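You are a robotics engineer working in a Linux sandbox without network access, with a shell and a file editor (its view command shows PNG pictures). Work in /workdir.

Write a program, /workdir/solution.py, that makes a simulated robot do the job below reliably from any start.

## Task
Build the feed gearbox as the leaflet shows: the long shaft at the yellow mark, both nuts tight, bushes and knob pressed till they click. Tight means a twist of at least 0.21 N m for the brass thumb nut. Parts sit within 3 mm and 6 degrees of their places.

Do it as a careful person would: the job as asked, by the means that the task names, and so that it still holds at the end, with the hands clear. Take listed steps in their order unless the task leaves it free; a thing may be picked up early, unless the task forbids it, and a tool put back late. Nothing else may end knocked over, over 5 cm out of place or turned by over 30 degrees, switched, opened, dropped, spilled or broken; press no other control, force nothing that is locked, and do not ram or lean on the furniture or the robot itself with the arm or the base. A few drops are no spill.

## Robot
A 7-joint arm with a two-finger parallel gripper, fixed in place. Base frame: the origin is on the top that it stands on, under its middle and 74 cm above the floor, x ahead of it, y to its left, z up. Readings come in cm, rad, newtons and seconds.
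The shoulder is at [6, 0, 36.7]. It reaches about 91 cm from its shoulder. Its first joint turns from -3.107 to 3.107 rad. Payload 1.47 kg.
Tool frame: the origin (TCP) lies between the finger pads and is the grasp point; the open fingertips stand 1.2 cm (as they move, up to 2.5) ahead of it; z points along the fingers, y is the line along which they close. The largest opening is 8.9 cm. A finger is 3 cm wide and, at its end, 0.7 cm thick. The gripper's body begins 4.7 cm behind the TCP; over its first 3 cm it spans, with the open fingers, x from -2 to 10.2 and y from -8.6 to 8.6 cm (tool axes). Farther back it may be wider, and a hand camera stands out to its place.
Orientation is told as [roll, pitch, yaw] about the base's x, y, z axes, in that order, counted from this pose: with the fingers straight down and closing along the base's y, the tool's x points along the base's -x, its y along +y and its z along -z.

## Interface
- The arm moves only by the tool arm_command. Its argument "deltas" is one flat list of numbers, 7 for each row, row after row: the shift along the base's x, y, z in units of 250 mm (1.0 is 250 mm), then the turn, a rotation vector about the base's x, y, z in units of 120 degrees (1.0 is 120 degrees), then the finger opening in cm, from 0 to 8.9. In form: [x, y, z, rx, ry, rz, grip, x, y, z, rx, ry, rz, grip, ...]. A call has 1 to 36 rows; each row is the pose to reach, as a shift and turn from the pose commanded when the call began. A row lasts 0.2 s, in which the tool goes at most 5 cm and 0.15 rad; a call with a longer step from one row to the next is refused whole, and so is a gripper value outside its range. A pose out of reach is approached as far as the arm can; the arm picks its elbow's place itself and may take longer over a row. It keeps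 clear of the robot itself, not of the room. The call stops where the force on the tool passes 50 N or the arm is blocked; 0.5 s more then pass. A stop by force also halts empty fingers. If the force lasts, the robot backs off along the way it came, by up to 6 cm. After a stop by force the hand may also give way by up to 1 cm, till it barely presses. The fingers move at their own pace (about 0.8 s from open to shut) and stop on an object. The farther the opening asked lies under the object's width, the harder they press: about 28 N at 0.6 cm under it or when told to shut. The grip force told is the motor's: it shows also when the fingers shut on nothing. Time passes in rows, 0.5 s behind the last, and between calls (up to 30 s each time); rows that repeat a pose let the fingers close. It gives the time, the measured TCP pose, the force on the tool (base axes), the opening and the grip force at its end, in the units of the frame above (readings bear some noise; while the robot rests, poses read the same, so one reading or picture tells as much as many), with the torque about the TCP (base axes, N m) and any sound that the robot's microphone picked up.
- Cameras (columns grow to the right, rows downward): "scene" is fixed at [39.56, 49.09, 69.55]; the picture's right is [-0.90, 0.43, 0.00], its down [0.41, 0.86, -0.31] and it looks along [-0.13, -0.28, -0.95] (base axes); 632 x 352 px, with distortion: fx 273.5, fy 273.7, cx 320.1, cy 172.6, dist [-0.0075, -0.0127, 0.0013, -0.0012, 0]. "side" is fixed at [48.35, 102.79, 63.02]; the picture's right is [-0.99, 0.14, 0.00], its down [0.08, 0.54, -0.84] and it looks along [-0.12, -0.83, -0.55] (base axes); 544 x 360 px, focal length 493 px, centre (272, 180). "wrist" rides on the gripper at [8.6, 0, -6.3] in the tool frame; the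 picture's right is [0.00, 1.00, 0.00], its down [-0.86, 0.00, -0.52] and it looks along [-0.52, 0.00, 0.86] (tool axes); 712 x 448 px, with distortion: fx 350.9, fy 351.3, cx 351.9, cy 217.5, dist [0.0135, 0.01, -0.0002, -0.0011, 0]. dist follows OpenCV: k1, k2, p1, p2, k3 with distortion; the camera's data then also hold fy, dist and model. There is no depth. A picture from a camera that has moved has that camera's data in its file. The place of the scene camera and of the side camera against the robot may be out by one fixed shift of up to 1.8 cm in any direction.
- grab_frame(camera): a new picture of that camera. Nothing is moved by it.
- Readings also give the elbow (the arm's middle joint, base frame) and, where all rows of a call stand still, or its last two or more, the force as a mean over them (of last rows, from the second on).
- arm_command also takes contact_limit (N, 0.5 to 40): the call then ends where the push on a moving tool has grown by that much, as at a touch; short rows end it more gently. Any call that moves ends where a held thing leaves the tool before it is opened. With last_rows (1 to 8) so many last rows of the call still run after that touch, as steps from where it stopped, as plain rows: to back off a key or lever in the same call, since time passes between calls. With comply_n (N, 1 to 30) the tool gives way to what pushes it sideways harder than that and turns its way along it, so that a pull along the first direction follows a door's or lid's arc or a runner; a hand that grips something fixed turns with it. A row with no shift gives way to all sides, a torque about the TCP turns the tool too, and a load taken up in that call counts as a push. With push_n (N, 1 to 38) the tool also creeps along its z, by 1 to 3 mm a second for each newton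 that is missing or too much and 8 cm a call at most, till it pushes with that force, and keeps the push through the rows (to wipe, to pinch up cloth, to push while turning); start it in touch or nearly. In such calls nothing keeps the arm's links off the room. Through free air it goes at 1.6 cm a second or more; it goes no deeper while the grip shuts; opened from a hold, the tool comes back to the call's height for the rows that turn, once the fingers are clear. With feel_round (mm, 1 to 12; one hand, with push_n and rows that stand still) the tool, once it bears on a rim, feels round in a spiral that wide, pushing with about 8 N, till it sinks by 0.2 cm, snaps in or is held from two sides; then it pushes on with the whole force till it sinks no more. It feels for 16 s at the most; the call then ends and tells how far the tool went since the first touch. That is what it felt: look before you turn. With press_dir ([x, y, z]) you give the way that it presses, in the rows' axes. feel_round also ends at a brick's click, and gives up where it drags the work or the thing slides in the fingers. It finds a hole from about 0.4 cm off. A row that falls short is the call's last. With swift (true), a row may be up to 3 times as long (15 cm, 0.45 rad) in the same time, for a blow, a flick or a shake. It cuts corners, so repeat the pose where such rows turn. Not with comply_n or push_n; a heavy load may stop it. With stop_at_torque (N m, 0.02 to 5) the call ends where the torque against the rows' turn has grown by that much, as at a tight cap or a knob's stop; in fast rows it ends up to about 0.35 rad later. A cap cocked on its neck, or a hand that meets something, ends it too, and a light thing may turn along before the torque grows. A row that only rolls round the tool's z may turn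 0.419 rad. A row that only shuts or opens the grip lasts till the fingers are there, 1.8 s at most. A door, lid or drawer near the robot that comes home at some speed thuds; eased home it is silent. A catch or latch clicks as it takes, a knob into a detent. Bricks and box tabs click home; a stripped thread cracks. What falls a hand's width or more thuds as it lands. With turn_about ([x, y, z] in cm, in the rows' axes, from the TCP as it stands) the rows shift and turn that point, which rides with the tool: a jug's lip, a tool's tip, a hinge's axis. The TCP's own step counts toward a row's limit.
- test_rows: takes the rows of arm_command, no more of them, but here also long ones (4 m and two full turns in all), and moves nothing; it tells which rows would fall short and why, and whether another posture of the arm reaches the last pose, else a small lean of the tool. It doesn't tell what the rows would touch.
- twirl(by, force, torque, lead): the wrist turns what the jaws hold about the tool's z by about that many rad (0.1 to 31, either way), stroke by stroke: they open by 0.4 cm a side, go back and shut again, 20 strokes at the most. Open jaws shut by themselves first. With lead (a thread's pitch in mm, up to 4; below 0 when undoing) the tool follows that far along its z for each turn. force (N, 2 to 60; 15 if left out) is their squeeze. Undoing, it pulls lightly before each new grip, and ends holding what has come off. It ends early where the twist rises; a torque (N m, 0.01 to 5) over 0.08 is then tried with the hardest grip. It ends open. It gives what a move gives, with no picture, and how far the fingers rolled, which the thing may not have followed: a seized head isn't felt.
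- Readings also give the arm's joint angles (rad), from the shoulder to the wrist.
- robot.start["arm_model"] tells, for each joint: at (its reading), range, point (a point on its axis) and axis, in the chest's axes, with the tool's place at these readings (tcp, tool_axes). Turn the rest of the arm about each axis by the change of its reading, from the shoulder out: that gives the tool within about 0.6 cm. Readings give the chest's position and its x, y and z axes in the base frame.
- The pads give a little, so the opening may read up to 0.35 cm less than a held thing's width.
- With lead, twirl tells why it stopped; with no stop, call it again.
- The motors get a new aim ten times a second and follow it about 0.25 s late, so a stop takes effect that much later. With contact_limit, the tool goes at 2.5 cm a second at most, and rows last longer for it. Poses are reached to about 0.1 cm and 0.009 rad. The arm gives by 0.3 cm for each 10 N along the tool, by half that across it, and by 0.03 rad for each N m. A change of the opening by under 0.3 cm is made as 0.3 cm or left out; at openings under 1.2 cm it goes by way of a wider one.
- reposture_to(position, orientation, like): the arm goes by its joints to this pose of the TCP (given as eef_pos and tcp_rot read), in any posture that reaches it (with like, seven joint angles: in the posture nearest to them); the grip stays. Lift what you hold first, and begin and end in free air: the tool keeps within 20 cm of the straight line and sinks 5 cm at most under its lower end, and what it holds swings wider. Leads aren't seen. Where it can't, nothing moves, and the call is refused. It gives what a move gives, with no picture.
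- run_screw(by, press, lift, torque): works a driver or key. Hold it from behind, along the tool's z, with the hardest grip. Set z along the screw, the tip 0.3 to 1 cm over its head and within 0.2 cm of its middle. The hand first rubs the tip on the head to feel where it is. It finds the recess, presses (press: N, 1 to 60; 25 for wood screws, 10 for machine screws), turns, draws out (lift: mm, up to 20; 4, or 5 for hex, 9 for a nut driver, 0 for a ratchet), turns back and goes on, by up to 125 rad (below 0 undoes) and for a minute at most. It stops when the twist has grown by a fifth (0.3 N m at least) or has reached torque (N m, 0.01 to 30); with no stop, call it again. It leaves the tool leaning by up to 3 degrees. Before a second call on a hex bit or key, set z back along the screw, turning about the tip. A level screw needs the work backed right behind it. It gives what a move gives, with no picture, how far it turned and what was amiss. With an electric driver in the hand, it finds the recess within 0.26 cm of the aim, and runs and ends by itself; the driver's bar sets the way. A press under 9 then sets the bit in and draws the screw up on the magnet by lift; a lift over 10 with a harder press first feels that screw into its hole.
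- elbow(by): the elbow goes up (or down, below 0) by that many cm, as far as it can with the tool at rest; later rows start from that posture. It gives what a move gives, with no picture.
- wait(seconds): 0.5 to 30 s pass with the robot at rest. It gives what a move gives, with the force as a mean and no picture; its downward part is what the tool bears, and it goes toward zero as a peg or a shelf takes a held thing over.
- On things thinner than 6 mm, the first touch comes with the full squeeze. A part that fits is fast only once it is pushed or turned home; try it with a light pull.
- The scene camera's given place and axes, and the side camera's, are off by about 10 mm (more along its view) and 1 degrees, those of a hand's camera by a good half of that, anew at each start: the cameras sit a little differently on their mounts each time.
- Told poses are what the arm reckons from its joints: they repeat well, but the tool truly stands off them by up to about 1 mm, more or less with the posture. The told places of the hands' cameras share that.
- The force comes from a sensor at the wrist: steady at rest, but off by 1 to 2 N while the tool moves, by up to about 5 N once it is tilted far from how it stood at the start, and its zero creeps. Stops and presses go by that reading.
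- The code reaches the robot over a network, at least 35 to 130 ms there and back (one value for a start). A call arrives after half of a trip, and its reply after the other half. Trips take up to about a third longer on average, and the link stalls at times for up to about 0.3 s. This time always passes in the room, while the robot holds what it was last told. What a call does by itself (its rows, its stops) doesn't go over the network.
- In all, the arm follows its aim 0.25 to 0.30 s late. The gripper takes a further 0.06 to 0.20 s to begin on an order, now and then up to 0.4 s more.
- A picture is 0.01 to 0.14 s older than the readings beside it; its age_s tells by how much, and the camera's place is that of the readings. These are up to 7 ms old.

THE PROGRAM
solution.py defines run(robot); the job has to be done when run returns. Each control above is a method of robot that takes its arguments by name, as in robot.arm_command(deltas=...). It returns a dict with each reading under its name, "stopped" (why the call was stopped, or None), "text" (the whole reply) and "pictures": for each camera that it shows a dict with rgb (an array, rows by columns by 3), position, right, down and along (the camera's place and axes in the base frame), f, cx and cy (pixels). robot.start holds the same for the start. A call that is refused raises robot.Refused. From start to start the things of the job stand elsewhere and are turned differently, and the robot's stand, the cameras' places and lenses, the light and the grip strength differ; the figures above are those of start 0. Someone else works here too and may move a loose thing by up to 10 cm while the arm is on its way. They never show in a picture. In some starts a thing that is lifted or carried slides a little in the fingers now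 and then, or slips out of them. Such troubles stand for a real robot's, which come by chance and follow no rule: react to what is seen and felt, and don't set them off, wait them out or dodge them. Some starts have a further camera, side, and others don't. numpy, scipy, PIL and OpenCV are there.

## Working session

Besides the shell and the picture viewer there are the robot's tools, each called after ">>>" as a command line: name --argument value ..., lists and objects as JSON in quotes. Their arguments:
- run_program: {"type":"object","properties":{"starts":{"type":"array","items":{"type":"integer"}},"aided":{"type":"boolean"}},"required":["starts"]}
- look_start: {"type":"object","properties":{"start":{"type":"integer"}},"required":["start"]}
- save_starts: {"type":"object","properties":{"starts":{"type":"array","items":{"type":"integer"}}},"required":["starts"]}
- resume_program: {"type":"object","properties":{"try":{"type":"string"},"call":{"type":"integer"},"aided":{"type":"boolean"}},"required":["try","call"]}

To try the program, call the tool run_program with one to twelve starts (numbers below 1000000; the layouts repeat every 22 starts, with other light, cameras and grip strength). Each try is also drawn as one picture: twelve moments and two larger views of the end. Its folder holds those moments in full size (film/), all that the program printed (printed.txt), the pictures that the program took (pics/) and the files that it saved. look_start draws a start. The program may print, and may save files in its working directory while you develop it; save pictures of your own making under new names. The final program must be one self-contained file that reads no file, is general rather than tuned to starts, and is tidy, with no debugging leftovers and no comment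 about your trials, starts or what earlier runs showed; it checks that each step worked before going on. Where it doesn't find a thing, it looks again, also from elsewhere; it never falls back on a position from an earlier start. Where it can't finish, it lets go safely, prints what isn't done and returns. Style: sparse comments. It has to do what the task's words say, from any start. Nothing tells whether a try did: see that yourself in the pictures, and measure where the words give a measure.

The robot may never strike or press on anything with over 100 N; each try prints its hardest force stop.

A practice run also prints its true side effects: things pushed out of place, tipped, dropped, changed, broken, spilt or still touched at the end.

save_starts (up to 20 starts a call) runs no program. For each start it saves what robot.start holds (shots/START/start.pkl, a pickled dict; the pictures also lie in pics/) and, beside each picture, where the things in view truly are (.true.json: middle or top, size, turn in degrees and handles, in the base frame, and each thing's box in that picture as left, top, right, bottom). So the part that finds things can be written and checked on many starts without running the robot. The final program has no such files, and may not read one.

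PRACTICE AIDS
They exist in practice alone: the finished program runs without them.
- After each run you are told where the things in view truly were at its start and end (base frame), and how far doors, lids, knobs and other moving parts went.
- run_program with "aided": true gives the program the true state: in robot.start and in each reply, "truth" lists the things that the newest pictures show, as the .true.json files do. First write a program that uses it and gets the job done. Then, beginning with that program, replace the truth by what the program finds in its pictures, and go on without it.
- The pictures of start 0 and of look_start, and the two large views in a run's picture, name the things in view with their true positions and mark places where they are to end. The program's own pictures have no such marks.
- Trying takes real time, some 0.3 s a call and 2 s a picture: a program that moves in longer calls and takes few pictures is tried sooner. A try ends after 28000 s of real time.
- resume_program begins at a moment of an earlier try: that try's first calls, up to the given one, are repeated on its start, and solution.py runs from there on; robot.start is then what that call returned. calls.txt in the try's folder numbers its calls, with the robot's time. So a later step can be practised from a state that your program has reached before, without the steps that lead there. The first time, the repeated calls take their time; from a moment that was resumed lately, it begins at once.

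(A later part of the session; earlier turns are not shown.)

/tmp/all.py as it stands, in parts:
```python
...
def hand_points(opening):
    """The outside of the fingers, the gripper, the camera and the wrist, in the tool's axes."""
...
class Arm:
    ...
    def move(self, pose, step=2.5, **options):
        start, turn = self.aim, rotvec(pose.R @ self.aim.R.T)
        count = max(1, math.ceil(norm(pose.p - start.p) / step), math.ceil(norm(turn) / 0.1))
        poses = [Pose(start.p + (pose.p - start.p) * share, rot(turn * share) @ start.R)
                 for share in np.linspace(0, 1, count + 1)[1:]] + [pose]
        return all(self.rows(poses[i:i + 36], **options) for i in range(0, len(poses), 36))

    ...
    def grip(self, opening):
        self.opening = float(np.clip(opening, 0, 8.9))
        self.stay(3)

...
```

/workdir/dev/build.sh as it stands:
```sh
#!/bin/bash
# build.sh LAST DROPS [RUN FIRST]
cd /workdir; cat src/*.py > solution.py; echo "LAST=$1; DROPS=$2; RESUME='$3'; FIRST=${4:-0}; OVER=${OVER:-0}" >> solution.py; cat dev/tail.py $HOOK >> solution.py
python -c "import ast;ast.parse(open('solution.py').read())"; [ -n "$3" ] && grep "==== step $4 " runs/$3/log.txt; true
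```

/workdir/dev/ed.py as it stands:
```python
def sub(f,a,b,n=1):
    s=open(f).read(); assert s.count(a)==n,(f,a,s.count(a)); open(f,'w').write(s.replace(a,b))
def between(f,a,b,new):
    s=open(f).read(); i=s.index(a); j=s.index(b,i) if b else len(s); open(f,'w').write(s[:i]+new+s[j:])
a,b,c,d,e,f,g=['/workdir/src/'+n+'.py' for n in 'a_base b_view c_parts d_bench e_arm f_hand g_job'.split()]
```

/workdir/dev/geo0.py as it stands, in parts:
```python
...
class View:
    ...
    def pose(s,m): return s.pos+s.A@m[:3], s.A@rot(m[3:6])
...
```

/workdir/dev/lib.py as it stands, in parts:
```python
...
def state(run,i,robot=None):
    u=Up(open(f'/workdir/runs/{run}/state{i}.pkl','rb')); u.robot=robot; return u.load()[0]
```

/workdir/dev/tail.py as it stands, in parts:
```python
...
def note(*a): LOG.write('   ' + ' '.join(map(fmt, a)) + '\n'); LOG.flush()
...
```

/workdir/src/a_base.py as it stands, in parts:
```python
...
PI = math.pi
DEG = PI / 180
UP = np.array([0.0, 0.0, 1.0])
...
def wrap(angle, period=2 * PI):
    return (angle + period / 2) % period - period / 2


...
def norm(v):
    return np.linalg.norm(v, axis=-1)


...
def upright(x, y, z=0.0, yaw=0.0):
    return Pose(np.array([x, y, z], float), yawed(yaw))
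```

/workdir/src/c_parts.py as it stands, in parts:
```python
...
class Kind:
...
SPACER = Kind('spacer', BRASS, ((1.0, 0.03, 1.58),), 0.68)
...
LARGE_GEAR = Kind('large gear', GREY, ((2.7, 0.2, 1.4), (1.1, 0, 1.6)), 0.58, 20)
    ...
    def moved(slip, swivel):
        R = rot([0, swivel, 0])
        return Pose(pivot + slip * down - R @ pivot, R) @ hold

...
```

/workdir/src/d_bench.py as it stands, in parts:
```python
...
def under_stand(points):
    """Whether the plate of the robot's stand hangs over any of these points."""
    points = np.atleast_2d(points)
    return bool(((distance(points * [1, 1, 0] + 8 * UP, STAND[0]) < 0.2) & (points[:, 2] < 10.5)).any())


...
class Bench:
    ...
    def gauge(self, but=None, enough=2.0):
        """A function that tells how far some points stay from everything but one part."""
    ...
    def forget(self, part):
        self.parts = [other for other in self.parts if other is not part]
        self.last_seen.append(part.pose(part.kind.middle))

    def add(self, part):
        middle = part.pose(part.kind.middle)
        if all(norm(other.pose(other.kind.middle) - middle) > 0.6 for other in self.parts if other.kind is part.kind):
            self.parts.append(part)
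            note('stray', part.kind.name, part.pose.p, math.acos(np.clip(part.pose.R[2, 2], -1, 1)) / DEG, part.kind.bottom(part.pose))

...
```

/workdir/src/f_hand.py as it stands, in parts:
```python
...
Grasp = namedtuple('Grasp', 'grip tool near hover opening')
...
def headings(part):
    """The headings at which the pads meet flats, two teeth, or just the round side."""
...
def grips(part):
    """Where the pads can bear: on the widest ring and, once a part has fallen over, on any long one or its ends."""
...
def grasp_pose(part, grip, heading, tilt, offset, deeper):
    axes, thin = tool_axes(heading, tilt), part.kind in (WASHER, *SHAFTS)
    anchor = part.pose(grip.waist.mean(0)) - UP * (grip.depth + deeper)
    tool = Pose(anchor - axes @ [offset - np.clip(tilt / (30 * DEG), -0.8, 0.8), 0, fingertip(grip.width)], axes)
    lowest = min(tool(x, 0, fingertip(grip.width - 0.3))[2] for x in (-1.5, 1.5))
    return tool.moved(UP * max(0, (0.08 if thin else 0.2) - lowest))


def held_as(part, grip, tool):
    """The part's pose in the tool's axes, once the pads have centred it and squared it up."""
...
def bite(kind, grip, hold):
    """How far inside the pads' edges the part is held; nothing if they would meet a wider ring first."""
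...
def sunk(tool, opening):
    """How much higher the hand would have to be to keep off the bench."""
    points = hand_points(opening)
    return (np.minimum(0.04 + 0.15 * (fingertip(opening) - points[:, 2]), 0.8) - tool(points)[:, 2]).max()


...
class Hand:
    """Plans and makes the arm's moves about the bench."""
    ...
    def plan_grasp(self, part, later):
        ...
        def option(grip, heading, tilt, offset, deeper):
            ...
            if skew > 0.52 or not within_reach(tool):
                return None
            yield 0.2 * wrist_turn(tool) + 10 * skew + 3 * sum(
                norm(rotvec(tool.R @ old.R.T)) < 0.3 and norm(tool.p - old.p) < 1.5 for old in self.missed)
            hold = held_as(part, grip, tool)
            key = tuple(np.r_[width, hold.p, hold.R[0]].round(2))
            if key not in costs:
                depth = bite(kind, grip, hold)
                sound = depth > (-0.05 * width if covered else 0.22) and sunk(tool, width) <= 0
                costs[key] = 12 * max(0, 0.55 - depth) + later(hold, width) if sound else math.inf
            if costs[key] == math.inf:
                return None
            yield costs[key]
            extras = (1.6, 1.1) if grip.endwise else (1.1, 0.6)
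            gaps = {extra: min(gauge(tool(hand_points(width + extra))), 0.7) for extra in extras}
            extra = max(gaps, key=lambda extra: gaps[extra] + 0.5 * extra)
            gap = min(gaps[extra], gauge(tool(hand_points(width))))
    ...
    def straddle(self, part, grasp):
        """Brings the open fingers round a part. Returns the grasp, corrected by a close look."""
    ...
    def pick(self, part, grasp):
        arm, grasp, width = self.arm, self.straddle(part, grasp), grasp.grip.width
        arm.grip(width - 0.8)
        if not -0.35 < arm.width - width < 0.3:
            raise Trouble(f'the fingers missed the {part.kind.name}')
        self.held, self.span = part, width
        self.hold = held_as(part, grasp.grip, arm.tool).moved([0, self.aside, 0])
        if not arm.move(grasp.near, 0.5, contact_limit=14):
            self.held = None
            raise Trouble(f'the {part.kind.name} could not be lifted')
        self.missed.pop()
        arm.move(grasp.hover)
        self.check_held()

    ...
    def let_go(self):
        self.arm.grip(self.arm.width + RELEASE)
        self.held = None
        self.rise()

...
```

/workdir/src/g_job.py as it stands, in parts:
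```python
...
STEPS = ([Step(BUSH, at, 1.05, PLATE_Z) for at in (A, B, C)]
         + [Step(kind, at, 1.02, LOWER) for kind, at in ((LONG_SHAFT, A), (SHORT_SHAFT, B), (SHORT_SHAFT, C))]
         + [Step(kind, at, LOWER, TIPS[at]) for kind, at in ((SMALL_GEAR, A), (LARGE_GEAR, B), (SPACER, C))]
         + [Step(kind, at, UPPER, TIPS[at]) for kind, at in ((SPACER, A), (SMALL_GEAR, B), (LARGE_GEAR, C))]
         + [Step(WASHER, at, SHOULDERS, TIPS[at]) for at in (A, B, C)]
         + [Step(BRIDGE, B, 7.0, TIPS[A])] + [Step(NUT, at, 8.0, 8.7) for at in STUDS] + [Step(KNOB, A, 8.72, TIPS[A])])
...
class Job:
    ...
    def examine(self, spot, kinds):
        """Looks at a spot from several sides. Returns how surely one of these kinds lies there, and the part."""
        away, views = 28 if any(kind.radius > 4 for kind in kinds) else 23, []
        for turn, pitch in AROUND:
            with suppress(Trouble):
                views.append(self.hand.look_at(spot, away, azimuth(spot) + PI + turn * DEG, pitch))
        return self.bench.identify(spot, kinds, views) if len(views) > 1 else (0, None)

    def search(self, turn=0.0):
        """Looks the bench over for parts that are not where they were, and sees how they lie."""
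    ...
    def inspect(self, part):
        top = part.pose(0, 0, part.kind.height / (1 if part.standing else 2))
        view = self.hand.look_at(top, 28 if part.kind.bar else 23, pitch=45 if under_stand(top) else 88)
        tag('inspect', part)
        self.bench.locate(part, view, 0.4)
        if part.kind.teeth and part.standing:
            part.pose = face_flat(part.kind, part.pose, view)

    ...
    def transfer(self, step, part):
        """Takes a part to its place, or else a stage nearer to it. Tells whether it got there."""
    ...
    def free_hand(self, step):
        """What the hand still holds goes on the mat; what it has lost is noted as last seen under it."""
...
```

>>> run_program --starts '[15,1]'

```text
start 15: the program ran to its end; ended at 216 s after 102 calls; force stops 0; side effects: none; picture: runs/037_start15/film.png
truly, at the start (base frame, cm): long gear shaft middle [72.4, -15.5, 5.1], turned 180.0 degrees; shaft washer middle [30.4, -15.5, 2.1], turned 180.0 degrees; short gear shaft middle [77.2, -15.5, 4.1], turned 180.0 degrees; shaft washer middle [24.9, -15.5, 2.1], turned 180.0 degrees; short gear shaft middle [67.6, -15.5, 4.1], turned 180.0 degrees; shaft washer middle [19.4, -15.5, 2.1], turned 180.0 degrees; small gear middle [26.5, 0.7, 0.8], turned 170.0 degrees; large gear middle [18.2, -1.8, 0.8], turned -167.0 degrees; small gear middle [72.5, 6.0, 0.8], turned 73.0 degrees; large gear middle [27.7, -8.1, 0.8], turned -175.0 degrees; gear spacer middle [67.3, 1.8, 0.8], turned -5.0 degrees; gear spacer middle [17.7, -23.5, 0.8], turned 134.0 degrees; gear bridge middle [47.8, 6.5, 0.5], turned -33.0 degrees; flanged bush middle [79.9, -10.4, 1.2], turned -43.0 degrees; flanged bush middle [75.0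, -6.7, 1.2], turned 59.0 degrees; flanged bush middle [62.3, -17.9, 1.2], turned -147.0 degrees
truly, at the end (base frame, cm): long gear shaft middle [72.4, -15.5, 5.1], turned 180.0 degrees; shaft washer middle [30.4, -15.5, 2.1], turned 180.0 degrees; short gear shaft middle [77.2, -15.5, 4.1], turned 180.0 degrees; shaft washer middle [24.9, -15.5, 2.1], turned 180.0 degrees; short gear shaft middle [67.6, -15.5, 4.1], turned 180.0 degrees; shaft washer middle [19.4, -15.5, 2.1], turned 180.0 degrees; small gear middle [26.5, 0.7, 0.8], turned 170.0 degrees; large gear middle [17.9, -26.5, 0.8], turned 140.0 degrees; small gear middle [72.5, 6.0, 0.8], turned 73.0 degrees; large gear middle [27.7, -8.1, 0.8], turned -175.0 degrees; gear spacer middle [67.3, 1.8, 0.8], turned -5.0 degrees; gear spacer middle [-1.2, -39.7, 1.0], turned -142.0 degrees; gear bridge middle [47.8, 6.5, 0.5], turned -33.0 degrees; flanged bush middle [79.9, -10.4, 1.2], turned -43.0 degrees; flanged bush middle [75.0, -6.7, 1.2], turned 59.0 degrees; flanged bush middle [62.3, -17.9, 1.2], turned -147.0 degrees
done
cpu 73 MB 346

start 1: the program ran to its end; ended at 104 s after 58 calls; force stops 0; side effects: none; picture: runs/037_start1/film.png
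truly, at the start (base frame, cm): long gear shaft middle [62.2, 33.2, 5.1], turned -135.0 degrees; shaft washer middle [32.5, 3.5, 2.1], turned -135.0 degrees; short gear shaft middle [65.6, 36.6, 4.0], turned -135.0 degrees; shaft washer middle [28.6, -0.3, 2.1], turned -135.0 degrees; short gear shaft middle [58.8, 29.9, 4.0], turned -135.0 degrees; shaft washer middle [24.7, -4.2, 2.1], turned -135.0 degrees; small gear middle [22.5, 27.8, 0.8], turned -138.0 degrees; large gear middle [18.6, 8.4, 0.8], turned -123.0 degrees; small gear middle [50.8, 41.0, 0.8], turned -38.0 degrees; large gear middle [28.7, 11.7, 0.8], turned -159.0 degrees; gear spacer middle [58.6, 50.0, 0.8], turned -163.0 degrees; gear spacer middle [15.0, -4.2, 0.8], turned 134.0 degrees; gear bridge middle [33.7, 34.4, 0.5], turned 78.0 degrees; flanged bush middle [78.3, 37.4, 1.2], turned 117.0 degrees; flanged bush middle [68.4, 33.2, 1.2], turned -159.0 degrees; flanged bush middle [54.1, 26.2, 1.2], turned 51.0 degrees
truly, at the end (base frame, cm): long gear shaft middle [62.2, 33.2, 5.1], turned -135.0 degrees; shaft washer middle [32.5, 3.5, 2.1], turned -135.0 degrees; short gear shaft middle [65.6, 36.6, 4.0], turned -135.0 degrees; shaft washer middle [28.6, -0.3, 2.1], turned -135.0 degrees; short gear shaft middle [58.8, 29.9, 4.0], turned -135.0 degrees; shaft washer middle [24.7, -4.2, 2.1], turned -135.0 degrees; small gear middle [22.5, 27.8, 0.8], turned -138.0 degrees; large gear middle [18.6, 8.4, 0.8], turned -123.0 degrees; small gear middle [50.8, 41.0, 0.8], turned -38.0 degrees; large gear middle [28.7, 11.7, 0.8], turned -159.0 degrees; gear spacer middle [58.6, 50.0, 0.8], turned -163.0 degrees; gear spacer middle [14.0, 2.0, 0.8], turned 154.0 degrees; gear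 bridge middle [33.7, 34.4, 0.5], turned 78.0 degrees; flanged bush middle [78.3, 37.4, 1.2], turned 117.0 degrees; flanged bush middle [68.4, 33.2, 1.2], turned -159.0 degrees; flanged bush middle [54.1, 26.2, 1.2], turned 51.0 degrees
^^^^^^
  File "solution.py", line 1462, in straddle
    self.bench.locate(part, arm.look(), 0.32)
    ~~~~~~~~~~~~~~~~~^^^^^^^^^^^^^^^^^^^^^^^^
  File "solution.py", line 939, in locate
    raise Trouble(f'the {part.kind.name} is not where it was')
<run_path>.Trouble: the spacer is not where it was

cpu 30 MB 354
```

```bash
cd /workdir; for s in 15 1; do echo == $s; sed -n '/step 0/,$p' runs/037_start$s/log.txt | grep -v look | cut -c1-190 | grep -vE '^#[0-9]+ (repo) +t|there ' | head -64; done
```

```text
== 15
==== step 0 bush after call 41 wall 06:13:15
#43 arm_  t88 p[26.75, -3.23, 19.33] yaw170.9 F[0.2, 0.1, 0.2] Tz0.01 w0.0 q 
   locate large gear [0.125, 0.055, 0.0] -0.42 0.48
   grasp large gear [18.67, -1.82, 2.93] -176.63 -37.00 6.50 0.78 5.40
#46 arm_  t92 p[27.68, -1.29, 14.92] yaw-176.5 F[1.9, 1.5, 0.3] Tz0.13 w6.48 q 
#47 arm_ {'contact_limit': 6} t97 p[20.41, -1.73, 5.37] yaw-176.5 F[2.0, 1.5, 0.1] Tz0.12 w6.48 q 
#48 arm_  t98 p[20.43, -1.72, 5.38] yaw-176.5 F[2.0, 1.5, 0.2] Tz0.12 w6.48 q 
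   locate large gear [-0.245, -0.035, 0.0] 0.14 0.39
#50 arm_  t100 p[20.22, -1.74, 5.37] yaw-176.5 F[2.1, 1.4, 0.3] Tz0.11 w6.48 q 
#51 arm_ {'contact_limit': 4} t102 p[18.41, -1.8, 2.92] yaw-176.5 F[2.0, 1.4, 0.2] Tz0.11 w6.48 q 
#52 arm_  t104 p[18.42, -1.8, 2.93] yaw-176.5 F[2.0, 1.3, 0.3] Tz0.12 w5.41 q 
#53 arm_ {'contact_limit': 14} t106 p[20.26, -1.74, 5.34] yaw-176.5 F[1.9, 1.3, -1.8] Tz0.1 w5.41 q 
#54 arm_  t108 p[27.47, -1.25, 14.95] yaw-176.5 F[2.0, 1.6, -1.8] Tz0.13 w5.41 q 
#55 arm_  t110 p[23.27, -8.92, 14.93] yaw-176.5 F[1.9, 1.4, -1.4] Tz0.11 w5.41 q 
#56 arm_ {'contact_limit': 5} t116 p[14.27, -9.55, 3.01] yaw-176.5 F[1.9, 1.4, -1.6] Tz0.11 w5.41 q-0.2 0.4 -0.2 2.9 -0.5 0.5 -0.0 
#57 arm_  t118 p[14.27, -9.54, 3.01] yaw-176.5 F[1.9, 1.4, 0.2] Tz0.12 w6.05 q-0.2 0.4 -0.2 2.9 -0.5 0.5 -0.0 
#58 arm_ {'contact_limit': 5} t120 p[16.07, -9.44, 3.05] yaw-176.8 F[1.4, 1.6, 0.3] Tz0.09 w6.05 q-0.2 0.4 -0.2 2.8 -0.4 0.6 -0.1 stopped in row 5: TOUCH
#59 arm_  t122 p[16.08, -9.47, 3.03] yaw-176.7 F[1.8, 1.3, 0.1] Tz0.11 w4.93 q-0.2 0.4 -0.2 2.8 -0.4 0.5 -0.1 
#60 arm_  t123 p[16.07, -9.47, 3.27] yaw-176.7 F[1.9, 1.3, -1.7] Tz0.1 w4.93 q-0.2 0.4 -0.2 2.8 -0.4 0.6 -0.1 
#61 arm_ {'contact_limit': 6} t124 p[16.07, -9.47, 3.27] yaw-176.7 F[1.9, 1.3, -1.6] Tz0.11 w4.93 q-0.2 0.4 -0.2 2.8 -0.4 0.6 -0.1 
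#62 arm_  t125 p[17.36, -9.44, 4.88] yaw-176.7 F[2.0, 1.5, -1.7] Tz0.12 w4.93 q-0.2 0.3 -0.2 2.8 -0.4 0.6 -0.1 
#63 arm_  t128 p[24.98, -8.97, 14.96] yaw-176.7 F[1.9, 1.5, -1.5] Tz0.12 w4.93 q 
#64 arm_  t129 p[24.97, -8.99, 14.94] yaw-176.7 F[1.8, 1.6, -1.7] Tz0.13 w4.93 q 
   PUT
#66 arm_  t132 p[20.15, -6.06, 11.74] yaw-156.3 F[1.1, 0.8, -1.9] Tz0.03 w4.93 q 
#69 arm_  t135 p[18.54, -18.92, 16.95] yaw123.7 F[0.2, 0.5, -1.4] Tz0.02 w4.93 q 
#72 arm_  t138 p[9.41, -19.31, 17.67] yaw73.7 F[-0.4, 0.0, -1.7] Tz0.0 w4.93 q 
   identify [-36.5, -1.91, 0.8] [('large gear', 0.26)]
   stray large gear [11.02, -12.19, 5.72] 40.57 4.12
#75 arm_  t151 p[13.59, -17.63, 18.6] yaw113.1 F[-0.2, 0.4, -1.5] Tz0.0 w4.93 q 
   locate large gear [-0.26, -0.018, 0.0] 8.30 0.07
   TROUBLE the large gear is not where it was
#77 arm_  t154 p[13.59, -17.63, 18.6] yaw113.1 F[-0.1, 0.3, 0.3] Tz0.0 w5.63 q heard: thud
#78 arm_  t155 p[13.6, -17.66, 20.15] yaw113.1 F[-0.1, 0.5, 0.3] Tz0.0 w5.63 q 
#79 arm_  t156 p[13.6, -17.64, 20.13] yaw113.1 F[-0.1, 0.3, 0.3] Tz-0.01 w5.63 q 
#80 arm_  t158 p[13.6, -17.64, 20.13] yaw113.1 F[-0.2, 0.3, 0.3] Tz-0.01 w0.0 q 
#82 arm_  t163 p[6.22, -13.7, 19.17] yaw-156.9 F[-1.8, -0.2, -1.0] Tz-0.04 w0.0 q 
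#85 arm_  t168 p[19.27, -9.71, 17.26] yaw-166.6 F[1.0, 0.8, 0.1] Tz0.02 w0.0 q 
#88 arm_  t171 p[13.73, -18.01, 18.33] yaw113.5 F[0.1, 0.4, 0.3] Tz0.01 w0.0 q 
REFUSED reposture_to it found no way there; nothing moved [[11.35, -17.74, 18.81], [0.0, -0.21, 1.63], [-1.32, -0.65, -0.0, 3.01, 0.05, 0.99, 0.17]]
#91 arm_  t174 p[3.85, -16.36, 17.27] yaw33.3 F[-1.4, -0.3, -0.4] Tz-0.03 w0.0 q 
   identify [-37.8, -4.07, 6.33] [('large gear', 0.19)]
   stray large gear [10.31, -12.64, 6.28] 49.92 4.36
#94 arm_  t191 p[12.53, -18.19, 19.03] yaw109.7 F[-0.3, 0.2, 0.3] Tz-0.01 w0.0 q 
   locate large gear [0.011, -0.2, 0.0] -0.84 0.52
==== step 1 bush after call 95 wall 06:15:36
#96 arm_  t210 p[12.53, -18.19, 19.02] yaw109.7 F[-0.3, 0.3, 0.3] Tz-0.01 w0.8 q 
#97 arm_  t211 p[12.51, -18.12, 20.58] yaw109.8 F[-0.3, 0.3, 0.3] Tz-0.01 w0.8 q 
#98 arm_  t212 p[12.51, -18.13, 20.57] yaw109.7 F[-0.1, 0.3, 0.3] Tz-0.02 w0.8 q 
#100 arm_  t216 p[45.82, -7.05, 28.49] yaw169.8 F[-1.5, -0.3, -1.3] Tz0.06 w0.8 q 
== 1
==== step 0 bush after call 42 wall 06:13:13
#45 arm_  t85 p[27.32, -10.09, 25.64] yaw154.7 F[0.0, -0.9, -0.6] Tz-0.02 w0.0 q 
   locate spacer [0.035, -0.055, 0.0] 0.00 0.65
   grasp spacer [15.89, -4.3, 3.14] 180.00 -37.00 3.10 0.77 2.00
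#49 arm_  t91 p[24.94, -4.35, 15.15] yaw180.0 F[-1.1, -0.9, -1.6] Tz-0.08 w3.07 q 
#50 arm_ {'contact_limit': 6} t96 p[17.66, -4.29, 5.54] yaw180.0 F[-1.2, -1.4, -1.5] Tz-0.12 w3.07 q 
#51 arm_  t97 p[17.7, -4.29, 5.55] yaw180.0 F[-1.3, -1.3, -1.5] Tz-0.12 w3.07 q 
   locate spacer [0.17, -0.24, 0.0] 0.00 0.16
Traceback (most recent call last):
  File "solution.py", line 2052, in run
    snapshot(i); FUMBLE[:] = [rng] if i in chosen else []; JOB.do(STEPS[i])
                                                           ~~~~~~^^^^^^^^^^
  File "solution.py", line 2097, in do
    hand.pick(part, Grasp(grip, tool.moved(shift), tool.moved(shift + 2.4 * back), tool.moved(shift + 12 * back), grip.width + 1.1))
    ~~~~~~~~~^^^^^^^^^^^^^^^^^^^^^^^^^^^^^^^^^^^^^^^^^^^^^^^^^^^^^^^^^^^^^^^^^^^^^^^^^^^^^^^^^^^^^^^^^^^^^^^^^^^^^^^^^^^^^^^^^^^^^^^
  File "solution.py", line 2063, in fumbling_pick
    plain_pick(hand, part, grasp)
    ~~~~~~~~~~^^^^^^^^^^^^^^^^^^^
  File "solution.py", line 1473, in pick
    arm, grasp, width = self.arm, self.straddle(part, grasp), grasp.grip.width
                                  ~~~~~~~~~~~~~^^^^^^^^^^^^^
  File "solution.py", line 1462, in straddle
  File "solution.py", line 939, in locate
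    raise Trouble(f'the {part.kind.name} is not where it was')
<run_path>.Trouble: the spacer is not where it was
#53 arm_  t99 p[17.69, -4.29, 5.54] yaw180.0 F[-1.2, -1.4, -1.5] Tz-0.13 w3.79 q 
#54 arm_  t100 p[17.69, -4.31, 7.01] yaw180.0 F[-1.4, -1.1, -1.8] Tz-0.1 w3.79 q 
#55 arm_  t102 p[17.68, -4.26, 15.02] yaw-180.0 F[-1.6, -1.4, -1.8] Tz-0.13 w3.79 q 
#57 arm_  t104 p[37.33, 20.64, 28.49] yaw-146.9 F[0.7, -0.2, -1.1] Tz0.04 w3.79 q 
```

```bash
cd /workdir; cat > /tmp/e5.py <<'EOF'
exec(open('/workdir/dev/ed.py').read())
sub(f,"        if not -0.35 < arm.width - width < 0.3:\n","        if not (-0.54 if under_stand(part.pose.p) else -0.35) < arm.width - width < 0.3:\n")
EOF
python3 /tmp/e5.py
cat > dev/hook4.py <<'EOF'
def do(job, step):
    arm, hand, bench = job.arm, job.hand, job.bench
    kind, spot = (LARGE_GEAR, [12.3, -9.5]) if bench.housing.p[1] < 0 else (SPACER, [13, -5])
    st = next(s for s in STEPS if s.kind is kind); Job.targets = lambda *a: []
    part = min((p for p in bench.parts if p.kind is kind), key=lambda p: norm(p.pose.p[:2] - spot))
    for _ in range(3):
        try:
            job.inspect(part); real = part.pose
            goal = upright(*spot, 0, real.yaw); grip = next(grips(part)); part.pose = goal
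            h = min(headings(part), key=lambda h: abs(wrap(h - PI)))
            tool = grasp_pose(part, grip, h, -37 * DEG, 0, 0); tool = tool.moved([14.2 - tool.p[0], 0, 0]); back = tool.R[:, 2] / tool.R[2, 2]; part.pose = real
            shift = real.p - goal.p
            g = hand.straddle(part, Grasp(grip, tool.moved(shift), tool.moved(shift + 2.4 * back), tool.moved(shift + 12 * back), grip.width + 1.1))
            break
        except Trouble as t:
            note('TROUBLE', t); bench.forget(part); job.free_hand(st); job.search(); part = next(p for p in bench.parts if p.stray)
    arm.grip(grip.width - 0.8); arm.move(g.hover, 1)
    arm.move(tool.moved(12 * back)); arm.move(tool.moved(0.05 * UP), 0.6, contact_limit=5)
    hand.let_go(); arm.grip(0); bench.forget(part); note('PUT')
    score, part = job.examine(goal(kind.middle), [kind]); bench.add(part)
    for _ in range(2):
        try:
            job.transfer(st, part); break
        except Trouble as t:
            note('TROUBLE', t); bench.forget(part); job.free_hand(st); arm.grip(0)
            score, part = job.examine(part.pose(kind.middle), [kind]); bench.add(part)
Job.do = do
EOF
HOOK=dev/hook4.py dev/build.sh 1 0
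```

```text
(no output)
```

>>> run_program --starts '[15,23]'

```text
start 15: the program ran to its end; ended at 193 s after 79 calls; force stops 0; side effects: none; picture: runs/038_start15/film.png
truly, at the start (base frame, cm): long gear shaft middle [72.4, -15.5, 5.1], turned 180.0 degrees; shaft washer middle [30.4, -15.5, 2.1], turned 180.0 degrees; short gear shaft middle [77.2, -15.5, 4.1], turned 180.0 degrees; shaft washer middle [24.9, -15.5, 2.1], turned 180.0 degrees; short gear shaft middle [67.6, -15.5, 4.1], turned 180.0 degrees; shaft washer middle [19.4, -15.5, 2.1], turned 180.0 degrees; small gear middle [26.5, 0.7, 0.8], turned 170.0 degrees; large gear middle [18.2, -1.8, 0.8], turned -167.0 degrees; small gear middle [72.5, 6.0, 0.8], turned 73.0 degrees; large gear middle [27.7, -8.1, 0.8], turned -175.0 degrees; gear spacer middle [67.3, 1.8, 0.8], turned -5.0 degrees; gear spacer middle [17.7, -23.5, 0.8], turned 134.0 degrees; gear bridge middle [47.8, 6.5, 0.5], turned -33.0 degrees; flanged bush middle [79.9, -10.4, 1.2], turned -43.0 degrees; flanged bush middle [75.0, -6.7, 1.2], turned 59.0 degrees; flanged bush middle [62.3, -17.9, 1.2], turned -147.0 degrees
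truly, at the end (base frame, cm): long gear shaft middle [72.4, -15.5, 5.1], turned 180.0 degrees; shaft washer middle [30.4, -15.5, 2.1], turned 180.0 degrees; short gear shaft middle [77.2, -15.5, 4.1], turned 180.0 degrees; shaft washer middle [24.9, -15.5, 2.1], turned 180.0 degrees; short gear shaft middle [67.6, -15.5, 4.1], turned 180.0 degrees; shaft washer middle [19.4, -15.5, 2.1], turned 180.0 degrees; small gear middle [26.5, 0.7, 0.8], turned 170.0 degrees; large gear middle [12.1, -9.6, 0.8], turned -169.0 degrees; small gear middle [72.5, 6.0, 0.8], turned 73.0 degrees; large gear middle [27.7, -8.1, 0.8], turned -175.0 degrees; gear spacer middle [67.3, 1.8, 0.8], turned -5.0 degrees; gear spacer middle [17.7, -23.5, 0.8], turned 134.0 degrees; gear bridge middle [47.8, 6.5, 0.5], turned -33.0 degrees; flanged bush middle [79.9, -10.4, 1.2], turned -43.0 degrees; flanged bush middle [75.0, -6.7, 1.2], turned 59.0 degrees; flanged bush middle [62.3, -17.9, 1.2], turned -147.0 degrees
done
cpu 100 MB 346

start 23: the program ran to its end; ended at 306 s after 151 calls; force stops 0; side effects: none; picture: runs/038_start23/film.png
truly, at the start (base frame, cm): long gear shaft middle [62.2, 33.2, 5.1], turned -135.0 degrees; shaft washer middle [32.5, 3.5, 2.1], turned -135.0 degrees; short gear shaft middle [65.6, 36.6, 4.0], turned -135.0 degrees; shaft washer middle [28.6, -0.3, 2.1], turned -135.0 degrees; short gear shaft middle [58.8, 29.9, 4.0], turned -135.0 degrees; shaft washer middle [24.7, -4.2, 2.1], turned -135.0 degrees; small gear middle [22.5, 27.8, 0.8], turned -138.0 degrees; large gear middle [18.6, 8.4, 0.8], turned -123.0 degrees; small gear middle [50.8, 41.0, 0.8], turned -38.0 degrees; large gear middle [28.7, 11.7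, 0.8], turned -159.0 degrees; gear spacer middle [58.6, 50.0, 0.8], turned -163.0 degrees; gear spacer middle [15.0, -4.2, 0.8], turned 134.0 degrees; gear bridge middle [33.7, 34.4, 0.5], turned 78.0 degrees; flanged bush middle [78.3, 37.4, 1.2], turned 117.0 degrees; flanged bush middle [68.4, 33.2, 1.2], turned -159.0 degrees; flanged bush middle [54.1, 26.2, 1.2], turned 51.0 degrees
truly, at the end (base frame, cm): long gear shaft middle [62.2, 33.2, 5.1], turned -135.0 degrees; shaft washer middle [32.5, 3.5, 2.1], turned -135.0 degrees; short gear shaft middle [65.6, 36.6, 4.0], turned -135.0 degrees; shaft washer middle [28.6, -0.3, 2.1], turned -135.0 degrees; short gear shaft middle [58.8, 29.9, 4.0], turned -135.0 degrees; shaft washer middle [24.7, -4.2, 2.1], turned -135.0 degrees; small gear middle [22.5, 27.8, 0.8], turned -138.0 degrees; large gear middle [18.6, 8.4, 0.8], turned -123.0 degrees; small gear middle [50.8, 41.0, 0.8], turned -38.0 degrees; large gear middle [28.7, 11.7, 0.8], turned -159.0 degrees; gear spacer middle [58.6, 50.0, 0.8], turned -163.0 degrees; gear spacer middle [50.7, 18.8, 0.8], turned 156.0 degrees; gear bridge middle [33.7, 34.4, 0.5], turned 78.0 degrees; flanged bush middle [78.3, 37.4, 1.2], turned 117.0 degrees; flanged bush middle [68.4, 33.2, 1.2], turned -159.0 degrees; flanged bush middle [54.1, 26.2, 1.2], turned 51.0 degrees
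done
cpu 120 MB 361
```

```bash
cd /workdir; for s in 15 23; do echo == $s; sed -n '/step 0/,$p' runs/038_start$s/log.txt | grep -v look | cut -c1-170 | grep -vE '^#[0-9]+ (repo) +t|there ' | head -56; done
```

```text
== 15
==== step 0 bush after call 41 wall 06:18:38
#43 arm_  t94 p[26.79, -3.2, 19.27] yaw171.2 F[0.0, 0.3, -0.2] Tz0.0 w0.0 q 
   locate large gear [0.11, 0.04, 0.0] -0.28 0.49
   grasp large gear [20.18, -1.8, 2.93] -176.48 -37.00 6.50 -0.12 5.40
#46 arm_  t98 p[29.19, -1.24, 14.93] yaw-176.5 F[1.9, 1.6, 0.2] Tz0.13 w6.48 q 
#47 arm_ {'contact_limit': 6} t104 p[21.98, -1.76, 5.38] yaw-176.5 F[2.1, 1.6, 0.2] Tz0.13 w6.48 q 
#48 arm_  t105 p[21.99, -1.76, 5.39] yaw-176.5 F[2.1, 1.7, 0.3] Tz0.14 w6.48 q 
   locate large gear [-0.03, -0.01, 0.0] 0.42 0.37
#50 arm_  t106 p[21.95, -1.66, 5.4] yaw-176.0 F[1.9, 1.5, 0.3] Tz0.13 w6.48 q 
#51 arm_ {'contact_limit': 4} t109 p[20.15, -1.78, 2.98] yaw-176.0 F[1.9, 1.5, 0.0] Tz0.12 w6.48 q 
#52 arm_  t111 p[20.18, -1.79, 3.0] yaw-175.9 F[2.3, 1.1, 3.9] Tz0.11 w4.93 q 
#53 arm_  t115 p[29.21, -1.17, 14.95] yaw-176.0 F[1.8, 1.5, -1.6] Tz0.13 w4.93 q 
#54 arm_  t117 p[23.19, -8.91, 14.94] yaw-176.3 F[2.2, 1.8, -1.8] Tz0.15 w4.93 q 
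#55 arm_ {'contact_limit': 5} t124 p[14.19, -9.47, 3.04] yaw-176.5 F[1.7, 1.9, -0.3] Tz0.1 w4.93 q-0.2 0.4 -0.2 2.9 -0.4 0.5 -0.1 
#56 arm_  t125 p[14.19, -9.48, 3.04] yaw-176.5 F[1.9, 1.5, 0.2] Tz0.13 w5.63 q-0.2 0.4 -0.2 2.9 -0.4 0.5 -0.1 
#57 arm_  t127 p[15.36, -9.39, 4.54] yaw-176.5 F[1.9, 1.5, 0.1] Tz0.12 w5.63 q-0.2 0.3 -0.2 2.9 -0.4 0.6 -0.1 
#58 arm_  t129 p[23.22, -8.93, 15.07] yaw-176.5 F[1.9, 1.5, 0.1] Tz0.12 w5.63 q 
#59 arm_  t131 p[23.22, -8.93, 15.06] yaw-176.5 F[1.8, 1.4, 0.1] Tz0.12 w0.0 q 
   PUT
#61 arm_  t134 p[20.14, -6.08, 11.75] yaw-156.3 F[1.1, 0.8, 0.0] Tz0.02 w0.0 q 
#64 arm_  t136 p[18.55, -12.66, 12.84] yaw153.7 F[0.5, 0.6, 0.2] Tz0.04 w0.0 q 
#68 arm_  t141 p[9.85, -17.74, 11.78] yaw73.9 F[-0.7, 0.1, 0.1] Tz-0.04 w0.0 q 
   identify [-36.49, -1.92, 0.8] [('large gear', 0.88)]
   stray large gear [12.04, -9.65, 0.0] 0.00 -0.00
#72 arm_  t156 p[17.86, -12.76, 13.87] yaw152.0 F[0.2, 0.4, 0.3] Tz0.01 w0.0 q 
   locate large gear [0.075, -0.05, 0.0] -0.42 0.49
==== step 1 bush after call 73 wall 06:20:59
#74 arm_  t188 p[17.85, -12.76, 13.87] yaw152.0 F[0.2, 0.2, 0.3] Tz0.0 w0.8 q 
#75 arm_  t189 p[17.82, -12.73, 15.42] yaw152.0 F[0.1, 0.3, 0.2] Tz0.01 w0.8 q 
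#76 arm_  t190 p[17.81, -12.73, 15.41] yaw152.0 F[0.3, 0.4, 0.2] Tz0.01 w0.8 q 
#78 arm_  t193 p[45.78, -7.07, 28.48] yaw169.7 F[-1.6, -0.4, -1.4] Tz0.06 w0.8 q 
== 23
==== step 0 bush after call 41 wall 06:18:35
#44 arm_  t93 p[27.38, -10.16, 25.62] yaw154.5 F[0.4, -0.1, 0.0] Tz0.01 w0.0 q 
   locate spacer [0.135, -0.04, 0.0] 0.00 0.64
   grasp spacer [16.32, -4.31, 3.14] 180.00 -37.00 3.10 0.58 2.00
REFUSED reposture_to it found no way there; nothing moved [[15.61, -2.14, 21.14], [0.0, -0.65, 3.14], [-0.09, -0.56, 0.0, 2.92, -0.05, 1.42, -0.06]]
#46 arm_  t95 p[27.38, -10.16, 25.61] yaw154.5 F[0.3, 0.0, 0.0] Tz0.01 w0.8 q 
#47 arm_  t96 p[27.35, -10.14, 27.11] yaw154.5 F[0.3, -0.1, 0.0] Tz0.0 w0.8 q 
#48 arm_  t97 p[27.35, -10.14, 27.1] yaw154.5 F[0.2, -0.1, -0.1] Tz0.01 w0.8 q 
#49 arm_  t99 p[27.35, -10.14, 27.1] yaw154.5 F[0.3, -0.1, -0.1] Tz0.01 w0.0 q 
#51 arm_  t104 p[18.98, 12.63, 32.45] yaw1.4 F[0.3, 0.2, -0.4] Tz0.02 w0.0 q 
#54 arm_  t107 p[28.52, 23.97, 32.52] yaw-68.7 F[0.2, 0.2, -0.1] Tz0.02 w0.0 q 
#57 arm_  t111 p[38.4, 37.15, 32.49] yaw-131.0 F[0.3, -0.3, 0.1] Tz0.03 w0.0 q 
#60 arm_  t114 p[52.45, 48.51, 32.44] yaw-133.8 F[0.5, -0.1, 0.0] Tz0.04 w0.0 q 
#63 arm_  t116 p[64.58, 36.5, 32.42] yaw-148.0 F[0.4, -0.1, 0.1] Tz0.04 w0.0 q 
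#66 arm_  t119 p[50.32, 22.46, 32.42] yaw-153.0 F[0.5, -0.2, 0.1] Tz0.04 w0.0 q 
#69 arm_  t123 p[39.53, 8.32, 32.42] yaw-102.1 F[0.5, 0.0, -0.1] Tz0.05 w0.0 q 
#72 arm_  t126 p[27.41, -5.41, 32.46] yaw-58.5 F[0.5, 0.5, -0.1] Tz0.07 w0.0 q 
   spots [[-36.4, -1.1, 0.8], [-36.3, -1.2, 0.8]] ['spacer']
#75 arm_  t142 p[22.79, -0.68, 11.76] yaw-155.2 F[0.5, 0.1, 0.0] Tz0.01 w0.0 q 
#78 arm_  t144 p[21.3, -7.19, 12.81] yaw154.8 F[0.6, 0.3, -0.1] Tz0.04 w0.0 q 
#81 arm_  t147 p[20.96, -10.32, 11.77] yaw134.9 F[0.4, 0.4, 0.0] Tz0.04 w0.0 q 
   identify [-36.35, -1.09, 0.79] [('spacer', 1.22)]
   stray spacer [14.99, -4.26, -0.03] 0.00 0.00
#84 arm_  t155 p[27.35, -10.11, 25.58] yaw154.8 F[0.6, 0.3, 0.2] Tz0.02 w0.0 q 
   locate spacer [0.085, -0.025, 0.0] 0.00 0.64
   grasp spacer [16.28, -4.28, 3.11] 180.00 -37.00 3.10 0.58 2.00
#88 arm_  t160 p[25.33, -4.31, 15.05] yaw179.9 F[0.6, 0.4, 0.0] Tz0.05 w3.07 q 
#89 arm_ {'contact_limit': 6} t165 p[18.07, -4.29, 5.53] yaw179.9 F[0.5, 0.5, 0.0] Tz0.06 w3.07 q 
#90 arm_  t166 p[18.08, -4.29, 5.54] yaw179.9 F[0.5, 0.5, 0.0] Tz0.06 w3.07 q 
   locate spacer [-0.225, -0.02, -0.0] 0.00 0.57
#92 arm_  t168 p[17.9, -4.31, 5.53] yaw179.9 F[0.5, 0.4, 0.2] Tz0.05 w3.07 q 
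#93 arm_ {'contact_limit': 4} t170 p[16.08, -4.33, 3.11] yaw179.9 F[0.6, 0.4, 0.0] Tz0.06 w3.07 q 
#94 arm_  t172 p[16.06, -4.32, 3.11] yaw179.9 F[0.7, 0.4, 0.2] Tz0.05 w2.0 q 
#95 arm_  t176 p[25.09, -4.29, 15.18] yaw179.9 F[0.7, 0.6, -0.2] Tz0.06 w2.0 q 
#96 arm_  t177 p[23.3, -4.99, 15.14] yaw179.9 F[0.6, 0.5, -0.1] Tz0.05 w2.0 q 
#97 arm_ {'contact_limit': 5} t184 p[14.21, -5.0, 3.2] yaw179.9 F[0.6, 0.6, 0.0] Tz0.07 w2.0 q 
#98 arm_  t186 p[14.23, -5.0, 3.2] yaw179.9 F[0.6, 0.5, 0.1] Tz0.06 w2.64 q 
#99 arm_  t187 p[15.39, -4.98, 4.65] yaw180.0 F[0.4, 0.6, 0.1] Tz0.06 w2.64 q 
#100 arm_  t189 p[23.15, -4.96, 15.03] yaw180.0 F[0.5, 0.7, -0.1] Tz0.06 w2.64 q 
#101 arm_  t191 p[23.14, -4.96, 15.02] yaw180.0 F[0.5, 0.7, 0.1] Tz0.06 w0.0 q 
   PUT
#103 arm_  t194 p[21.3, -2.91, 11.75] yaw-165.9 F[0.5, 0.5, 0.4] Tz0.03 w0.0 q 
#106 arm_  t196 p[20.56, -10.37, 11.1] yaw144.6 F[0.5, 0.6, 0.2] Tz0.07 w0.0 q 
#109 arm_  t199 p[17.86, -12.03, 11.73] yaw124.6 F[0.6, 0.5, 0.2] Tz0.06 w0.0 q 
   identify [-38.3, -0.22, 0.79] [('spacer', 1.22)]
   stray spacer [13.15, -5.03, -0.03] 0.00 0.00
#112 arm_  t208 p[20.44, -10.16, 12.22] yaw144.7 F[0.6, 0.5, 0.2] Tz0.06 w0.0 q 
   locate spacer [0.005, 0.005, 0.0] 0.00 0.64
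   grasp spacer [14.5, -5.03, 3.15] 180.00 -32.00 3.10 0.47 2.00
#115 arm_  t241 p[22.26, -5.02, 15.68] yaw-179.9 F[0.6, 0.4, 0.0] Tz0.04 w3.07 q 
#116 arm_ {'contact_limit': 6} t247 p[15.62, -5.02, 4.93] yaw-179.9 F[0.6, 0.4, 0.2] Tz0.04 w3.07 q 
#117 arm_  t248 p[15.64, -5.02, 4.93] yaw-179.9 F[0.7, 0.4, 0.1] Tz0.04 w3.07 q 
   locate spacer [-0.11, -0.04, 0.0] 0.00 0.55
#119 arm_  t249 p[15.47, -5.05, 4.93] yaw-179.9 F[0.7, 0.5, 0.1] Tz0.05 w3.07 q 
#120 arm_ {'contact_limit': 4} t252 p[14.41, -5.12, 3.18] yaw-179.9 F[0.6, 0.4, 0.1] Tz0.04 w3.07 q 
#121 arm_  t253 p[14.41, -5.11, 3.19] yaw-179.9 F[0.5, 0.5, 0.2] Tz0.05 w2.0 q 
```

```bash
cd /workdir; sed -i 's/-0.05 \* width if covered/-0.08 * width if covered/' src/f_hand.py
sed -i "s/^cases=\[.*/cases=[('023_start59',LARGE_GEAR,12.1,-9.7),('022_start23',SPACER,14,2)]/" dev/f4.py
dev/final.sh; diff old/final3.py solution.py; (OMP_NUM_THREADS=1 timeout 65 python3 dev/f4.py 0 & OMP_NUM_THREADS=1 timeout 65 python3 dev/f4.py 1; wait)
```

```text
1974 lines; longest 120
unused globals set()
undefined set()
764a765,770
> def under_stand(points):
>     """Whether the plate of the robot's stand hangs over any of these points."""
>     points = np.atleast_2d(points)
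>     return bool(((distance(points * [1, 1, 0] + 8 * UP, STAND[0]) < 0.2) & (points[:, 2] < 10.5)).any())
> 
> 
1345c1351
<         levels = part.pose(kind.hull)[:, 2]
---
>         levels, covered = part.pose(kind.hull)[:, 2], under_stand(part.pose(kind.middle))
1360c1366
<                 sound = depth > 0.22 and sunk(tool, width) <= 0
---
>                 sound = depth > (-0.08 * width if covered else 0.22) and sunk(tool, width) <= 0
1380c1386,1387
<         count, spacing = (3, 1.5) if kind.bar else (2, 0.4) if part.standing else (4, 0.4)
---
>         plain = part.standing and not covered
>         count, spacing = (3, 1.5) if kind.bar else (2, 0.4) if plain else (4, 0.4)
1382c1389
<         tilts = TILTS if part.standing else np.r_[TILTS, STEEP_TILTS]
---
>         tilts = TILTS if plain else np.r_[TILTS, STEEP_TILTS]
1459c1466
<         if not -0.35 < arm.width - width < 0.3:
---
>         if not (-0.54 if under_stand(part.pose.p) else -0.35) < arm.width - width < 0.3:
1538,1540c1545,1548
<         arm = self.arm
<         arm.move(arm.aim.moved(UP * 1.5), 0.75)
<         tops = [arm.aim.moved(way * max(height - arm.aim.p[2], 0)) for way in (UP, arm.aim.R[:, 2] / arm.aim.R[2, 2])]
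---
>         arm, back = self.arm, self.arm.aim.R[:, 2] / self.arm.aim.R[2, 2]
>         ways = [back] if under_stand(arm.aim(hand_points(round(arm.width, 1)))) else [UP, back]
>         arm.move(arm.aim.moved(ways[0] * 1.5), 0.75)
>         tops = [arm.aim.moved(way * max(height - arm.aim.p[2], 0)) for way in ways]
1701c1709
<         view = self.hand.look_at(top, 28 if part.kind.bar else 23)
---
>         view = self.hand.look_at(top, 28 if part.kind.bar else 23, pitch=45 if under_stand(top) else 88)
022_start23 spacer 14 2 look 33 9.3 [14.9  2.2  3.1] yaw -170 tilt=-37 bite=0.77 gap=0.11 near [16.1  2.4  4.8] hover [24.1  3.8 15.6] route True 49
```

```bash
cd /workdir; cat > dev/f6.py <<'EOF'
exec(open('/workdir/dev/lib.py').read())
Hand.trail=[]; Job.bore_error=np.zeros(3); Hand.aside=0
J=state('023_start59',11); hand,arm,bench=J.hand,J.arm,J.bench; kind=LARGE_GEAR
part=[p for p in bench.parts if p.kind is kind and not p.fitted][0]; x,y=12.1,-9.7
bench.parts=[p for p in bench.parts if p is part or norm(p.pose.p-[x,y,0])>5]
part.pose=upright(x,y,0,0.2); part.stray=True; grip=next(grips(part)); gauge=bench.gauge(part)
for h in headings(part):
  if abs(wrap(h-PI))<0.3:
    for off,dp in product((-0.8,-1.2,-1.6,-2),(0,0.4,-0.28)):
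        tool=grasp_pose(part,grip,h,-37*DEG,off,dp); b=bite(kind,grip,held_as(part,grip,tool))
        print(round(h/DEG),off,dp,tool.p.round(2),round(b,2),[round(float(gauge(tool(hand_points(w)))),2) for w in (5.4,6.0,6.5)],round(sunk(tool,5.4),2))
EOF
OMP_NUM_THREADS=1 timeout 60 python3 dev/f6.py
```

```text
164 -0.8 0 [ 13.4  -10.06   2.93] 0.21 [-0.63, -0.63, -0.63] -0.01
164 -0.8 0.4 [ 13.4  -10.06   2.93] 0.21 [-0.63, -0.63, -0.63] -0.01
164 -0.8 -0.28 [ 13.4  -10.06   2.93] 0.21 [-0.63, -0.63, -0.63] -0.01
164 -1.2 0 [ 13.71 -10.15   2.93] 0.01 [-0.46, -0.46, -0.46] -0.01
164 -1.2 0.4 [ 13.71 -10.15   2.93] 0.01 [-0.46, -0.46, -0.46] -0.01
164 -1.2 -0.28 [ 13.71 -10.15   2.93] 0.01 [-0.46, -0.46, -0.46] -0.01
164 -1.6 0 [ 14.02 -10.23   2.93] -0.18 [-0.46, -0.46, -0.46] -0.01
164 -1.6 0.4 [ 14.02 -10.23   2.93] -0.18 [-0.46, -0.46, -0.46] -0.01
164 -1.6 -0.28 [ 14.02 -10.23   2.93] -0.18 [-0.46, -0.46, -0.46] -0.01
164 -2 0 [ 14.32 -10.32   2.93] -0.37 [-0.46, -0.46, -0.46] -0.01
164 -2 0.4 [ 14.32 -10.32   2.93] -0.37 [-0.46, -0.46, -0.46] -0.01
164 -2 -0.28 [ 14.32 -10.32   2.93] -0.37 [-0.46, -0.46, -0.46] -0.01
182 -0.8 0 [13.45 -9.64  2.93] 0.21 [-0.15, -0.13, -0.22] -0.01
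182 -0.8 0.4 [13.45 -9.64  2.93] 0.21 [-0.15, -0.13, -0.22] -0.01
182 -0.8 -0.28 [13.45 -9.64  2.93] 0.21 [-0.15, -0.13, -0.22] -0.01
182 -1.2 0 [13.77 -9.63  2.93] 0.01 [-0.04, -0.13, -0.12] -0.01
182 -1.2 0.4 [13.77 -9.63  2.93] 0.01 [-0.04, -0.13, -0.12] -0.01
182 -1.2 -0.28 [13.77 -9.63  2.93] 0.01 [-0.04, -0.13, -0.12] -0.01
182 -1.6 0 [14.09 -9.61  2.93] -0.18 [0.09, 0.15, 0.2] -0.01
182 -1.6 0.4 [14.09 -9.61  2.93] -0.18 [0.09, 0.15, 0.2] -0.01
182 -1.6 -0.28 [14.09 -9.61  2.93] -0.18 [0.09, 0.15, 0.2] -0.01
182 -2 0 [14.41 -9.6   2.93] -0.37 [0.41, 0.37, 0.32] -0.01
182 -2 0.4 [14.41 -9.6   2.93] -0.37 [0.41, 0.37, 0.32] -0.01
182 -2 -0.28 [14.41 -9.6   2.93] -0.37 [0.41, 0.37, 0.32] -0.01
```

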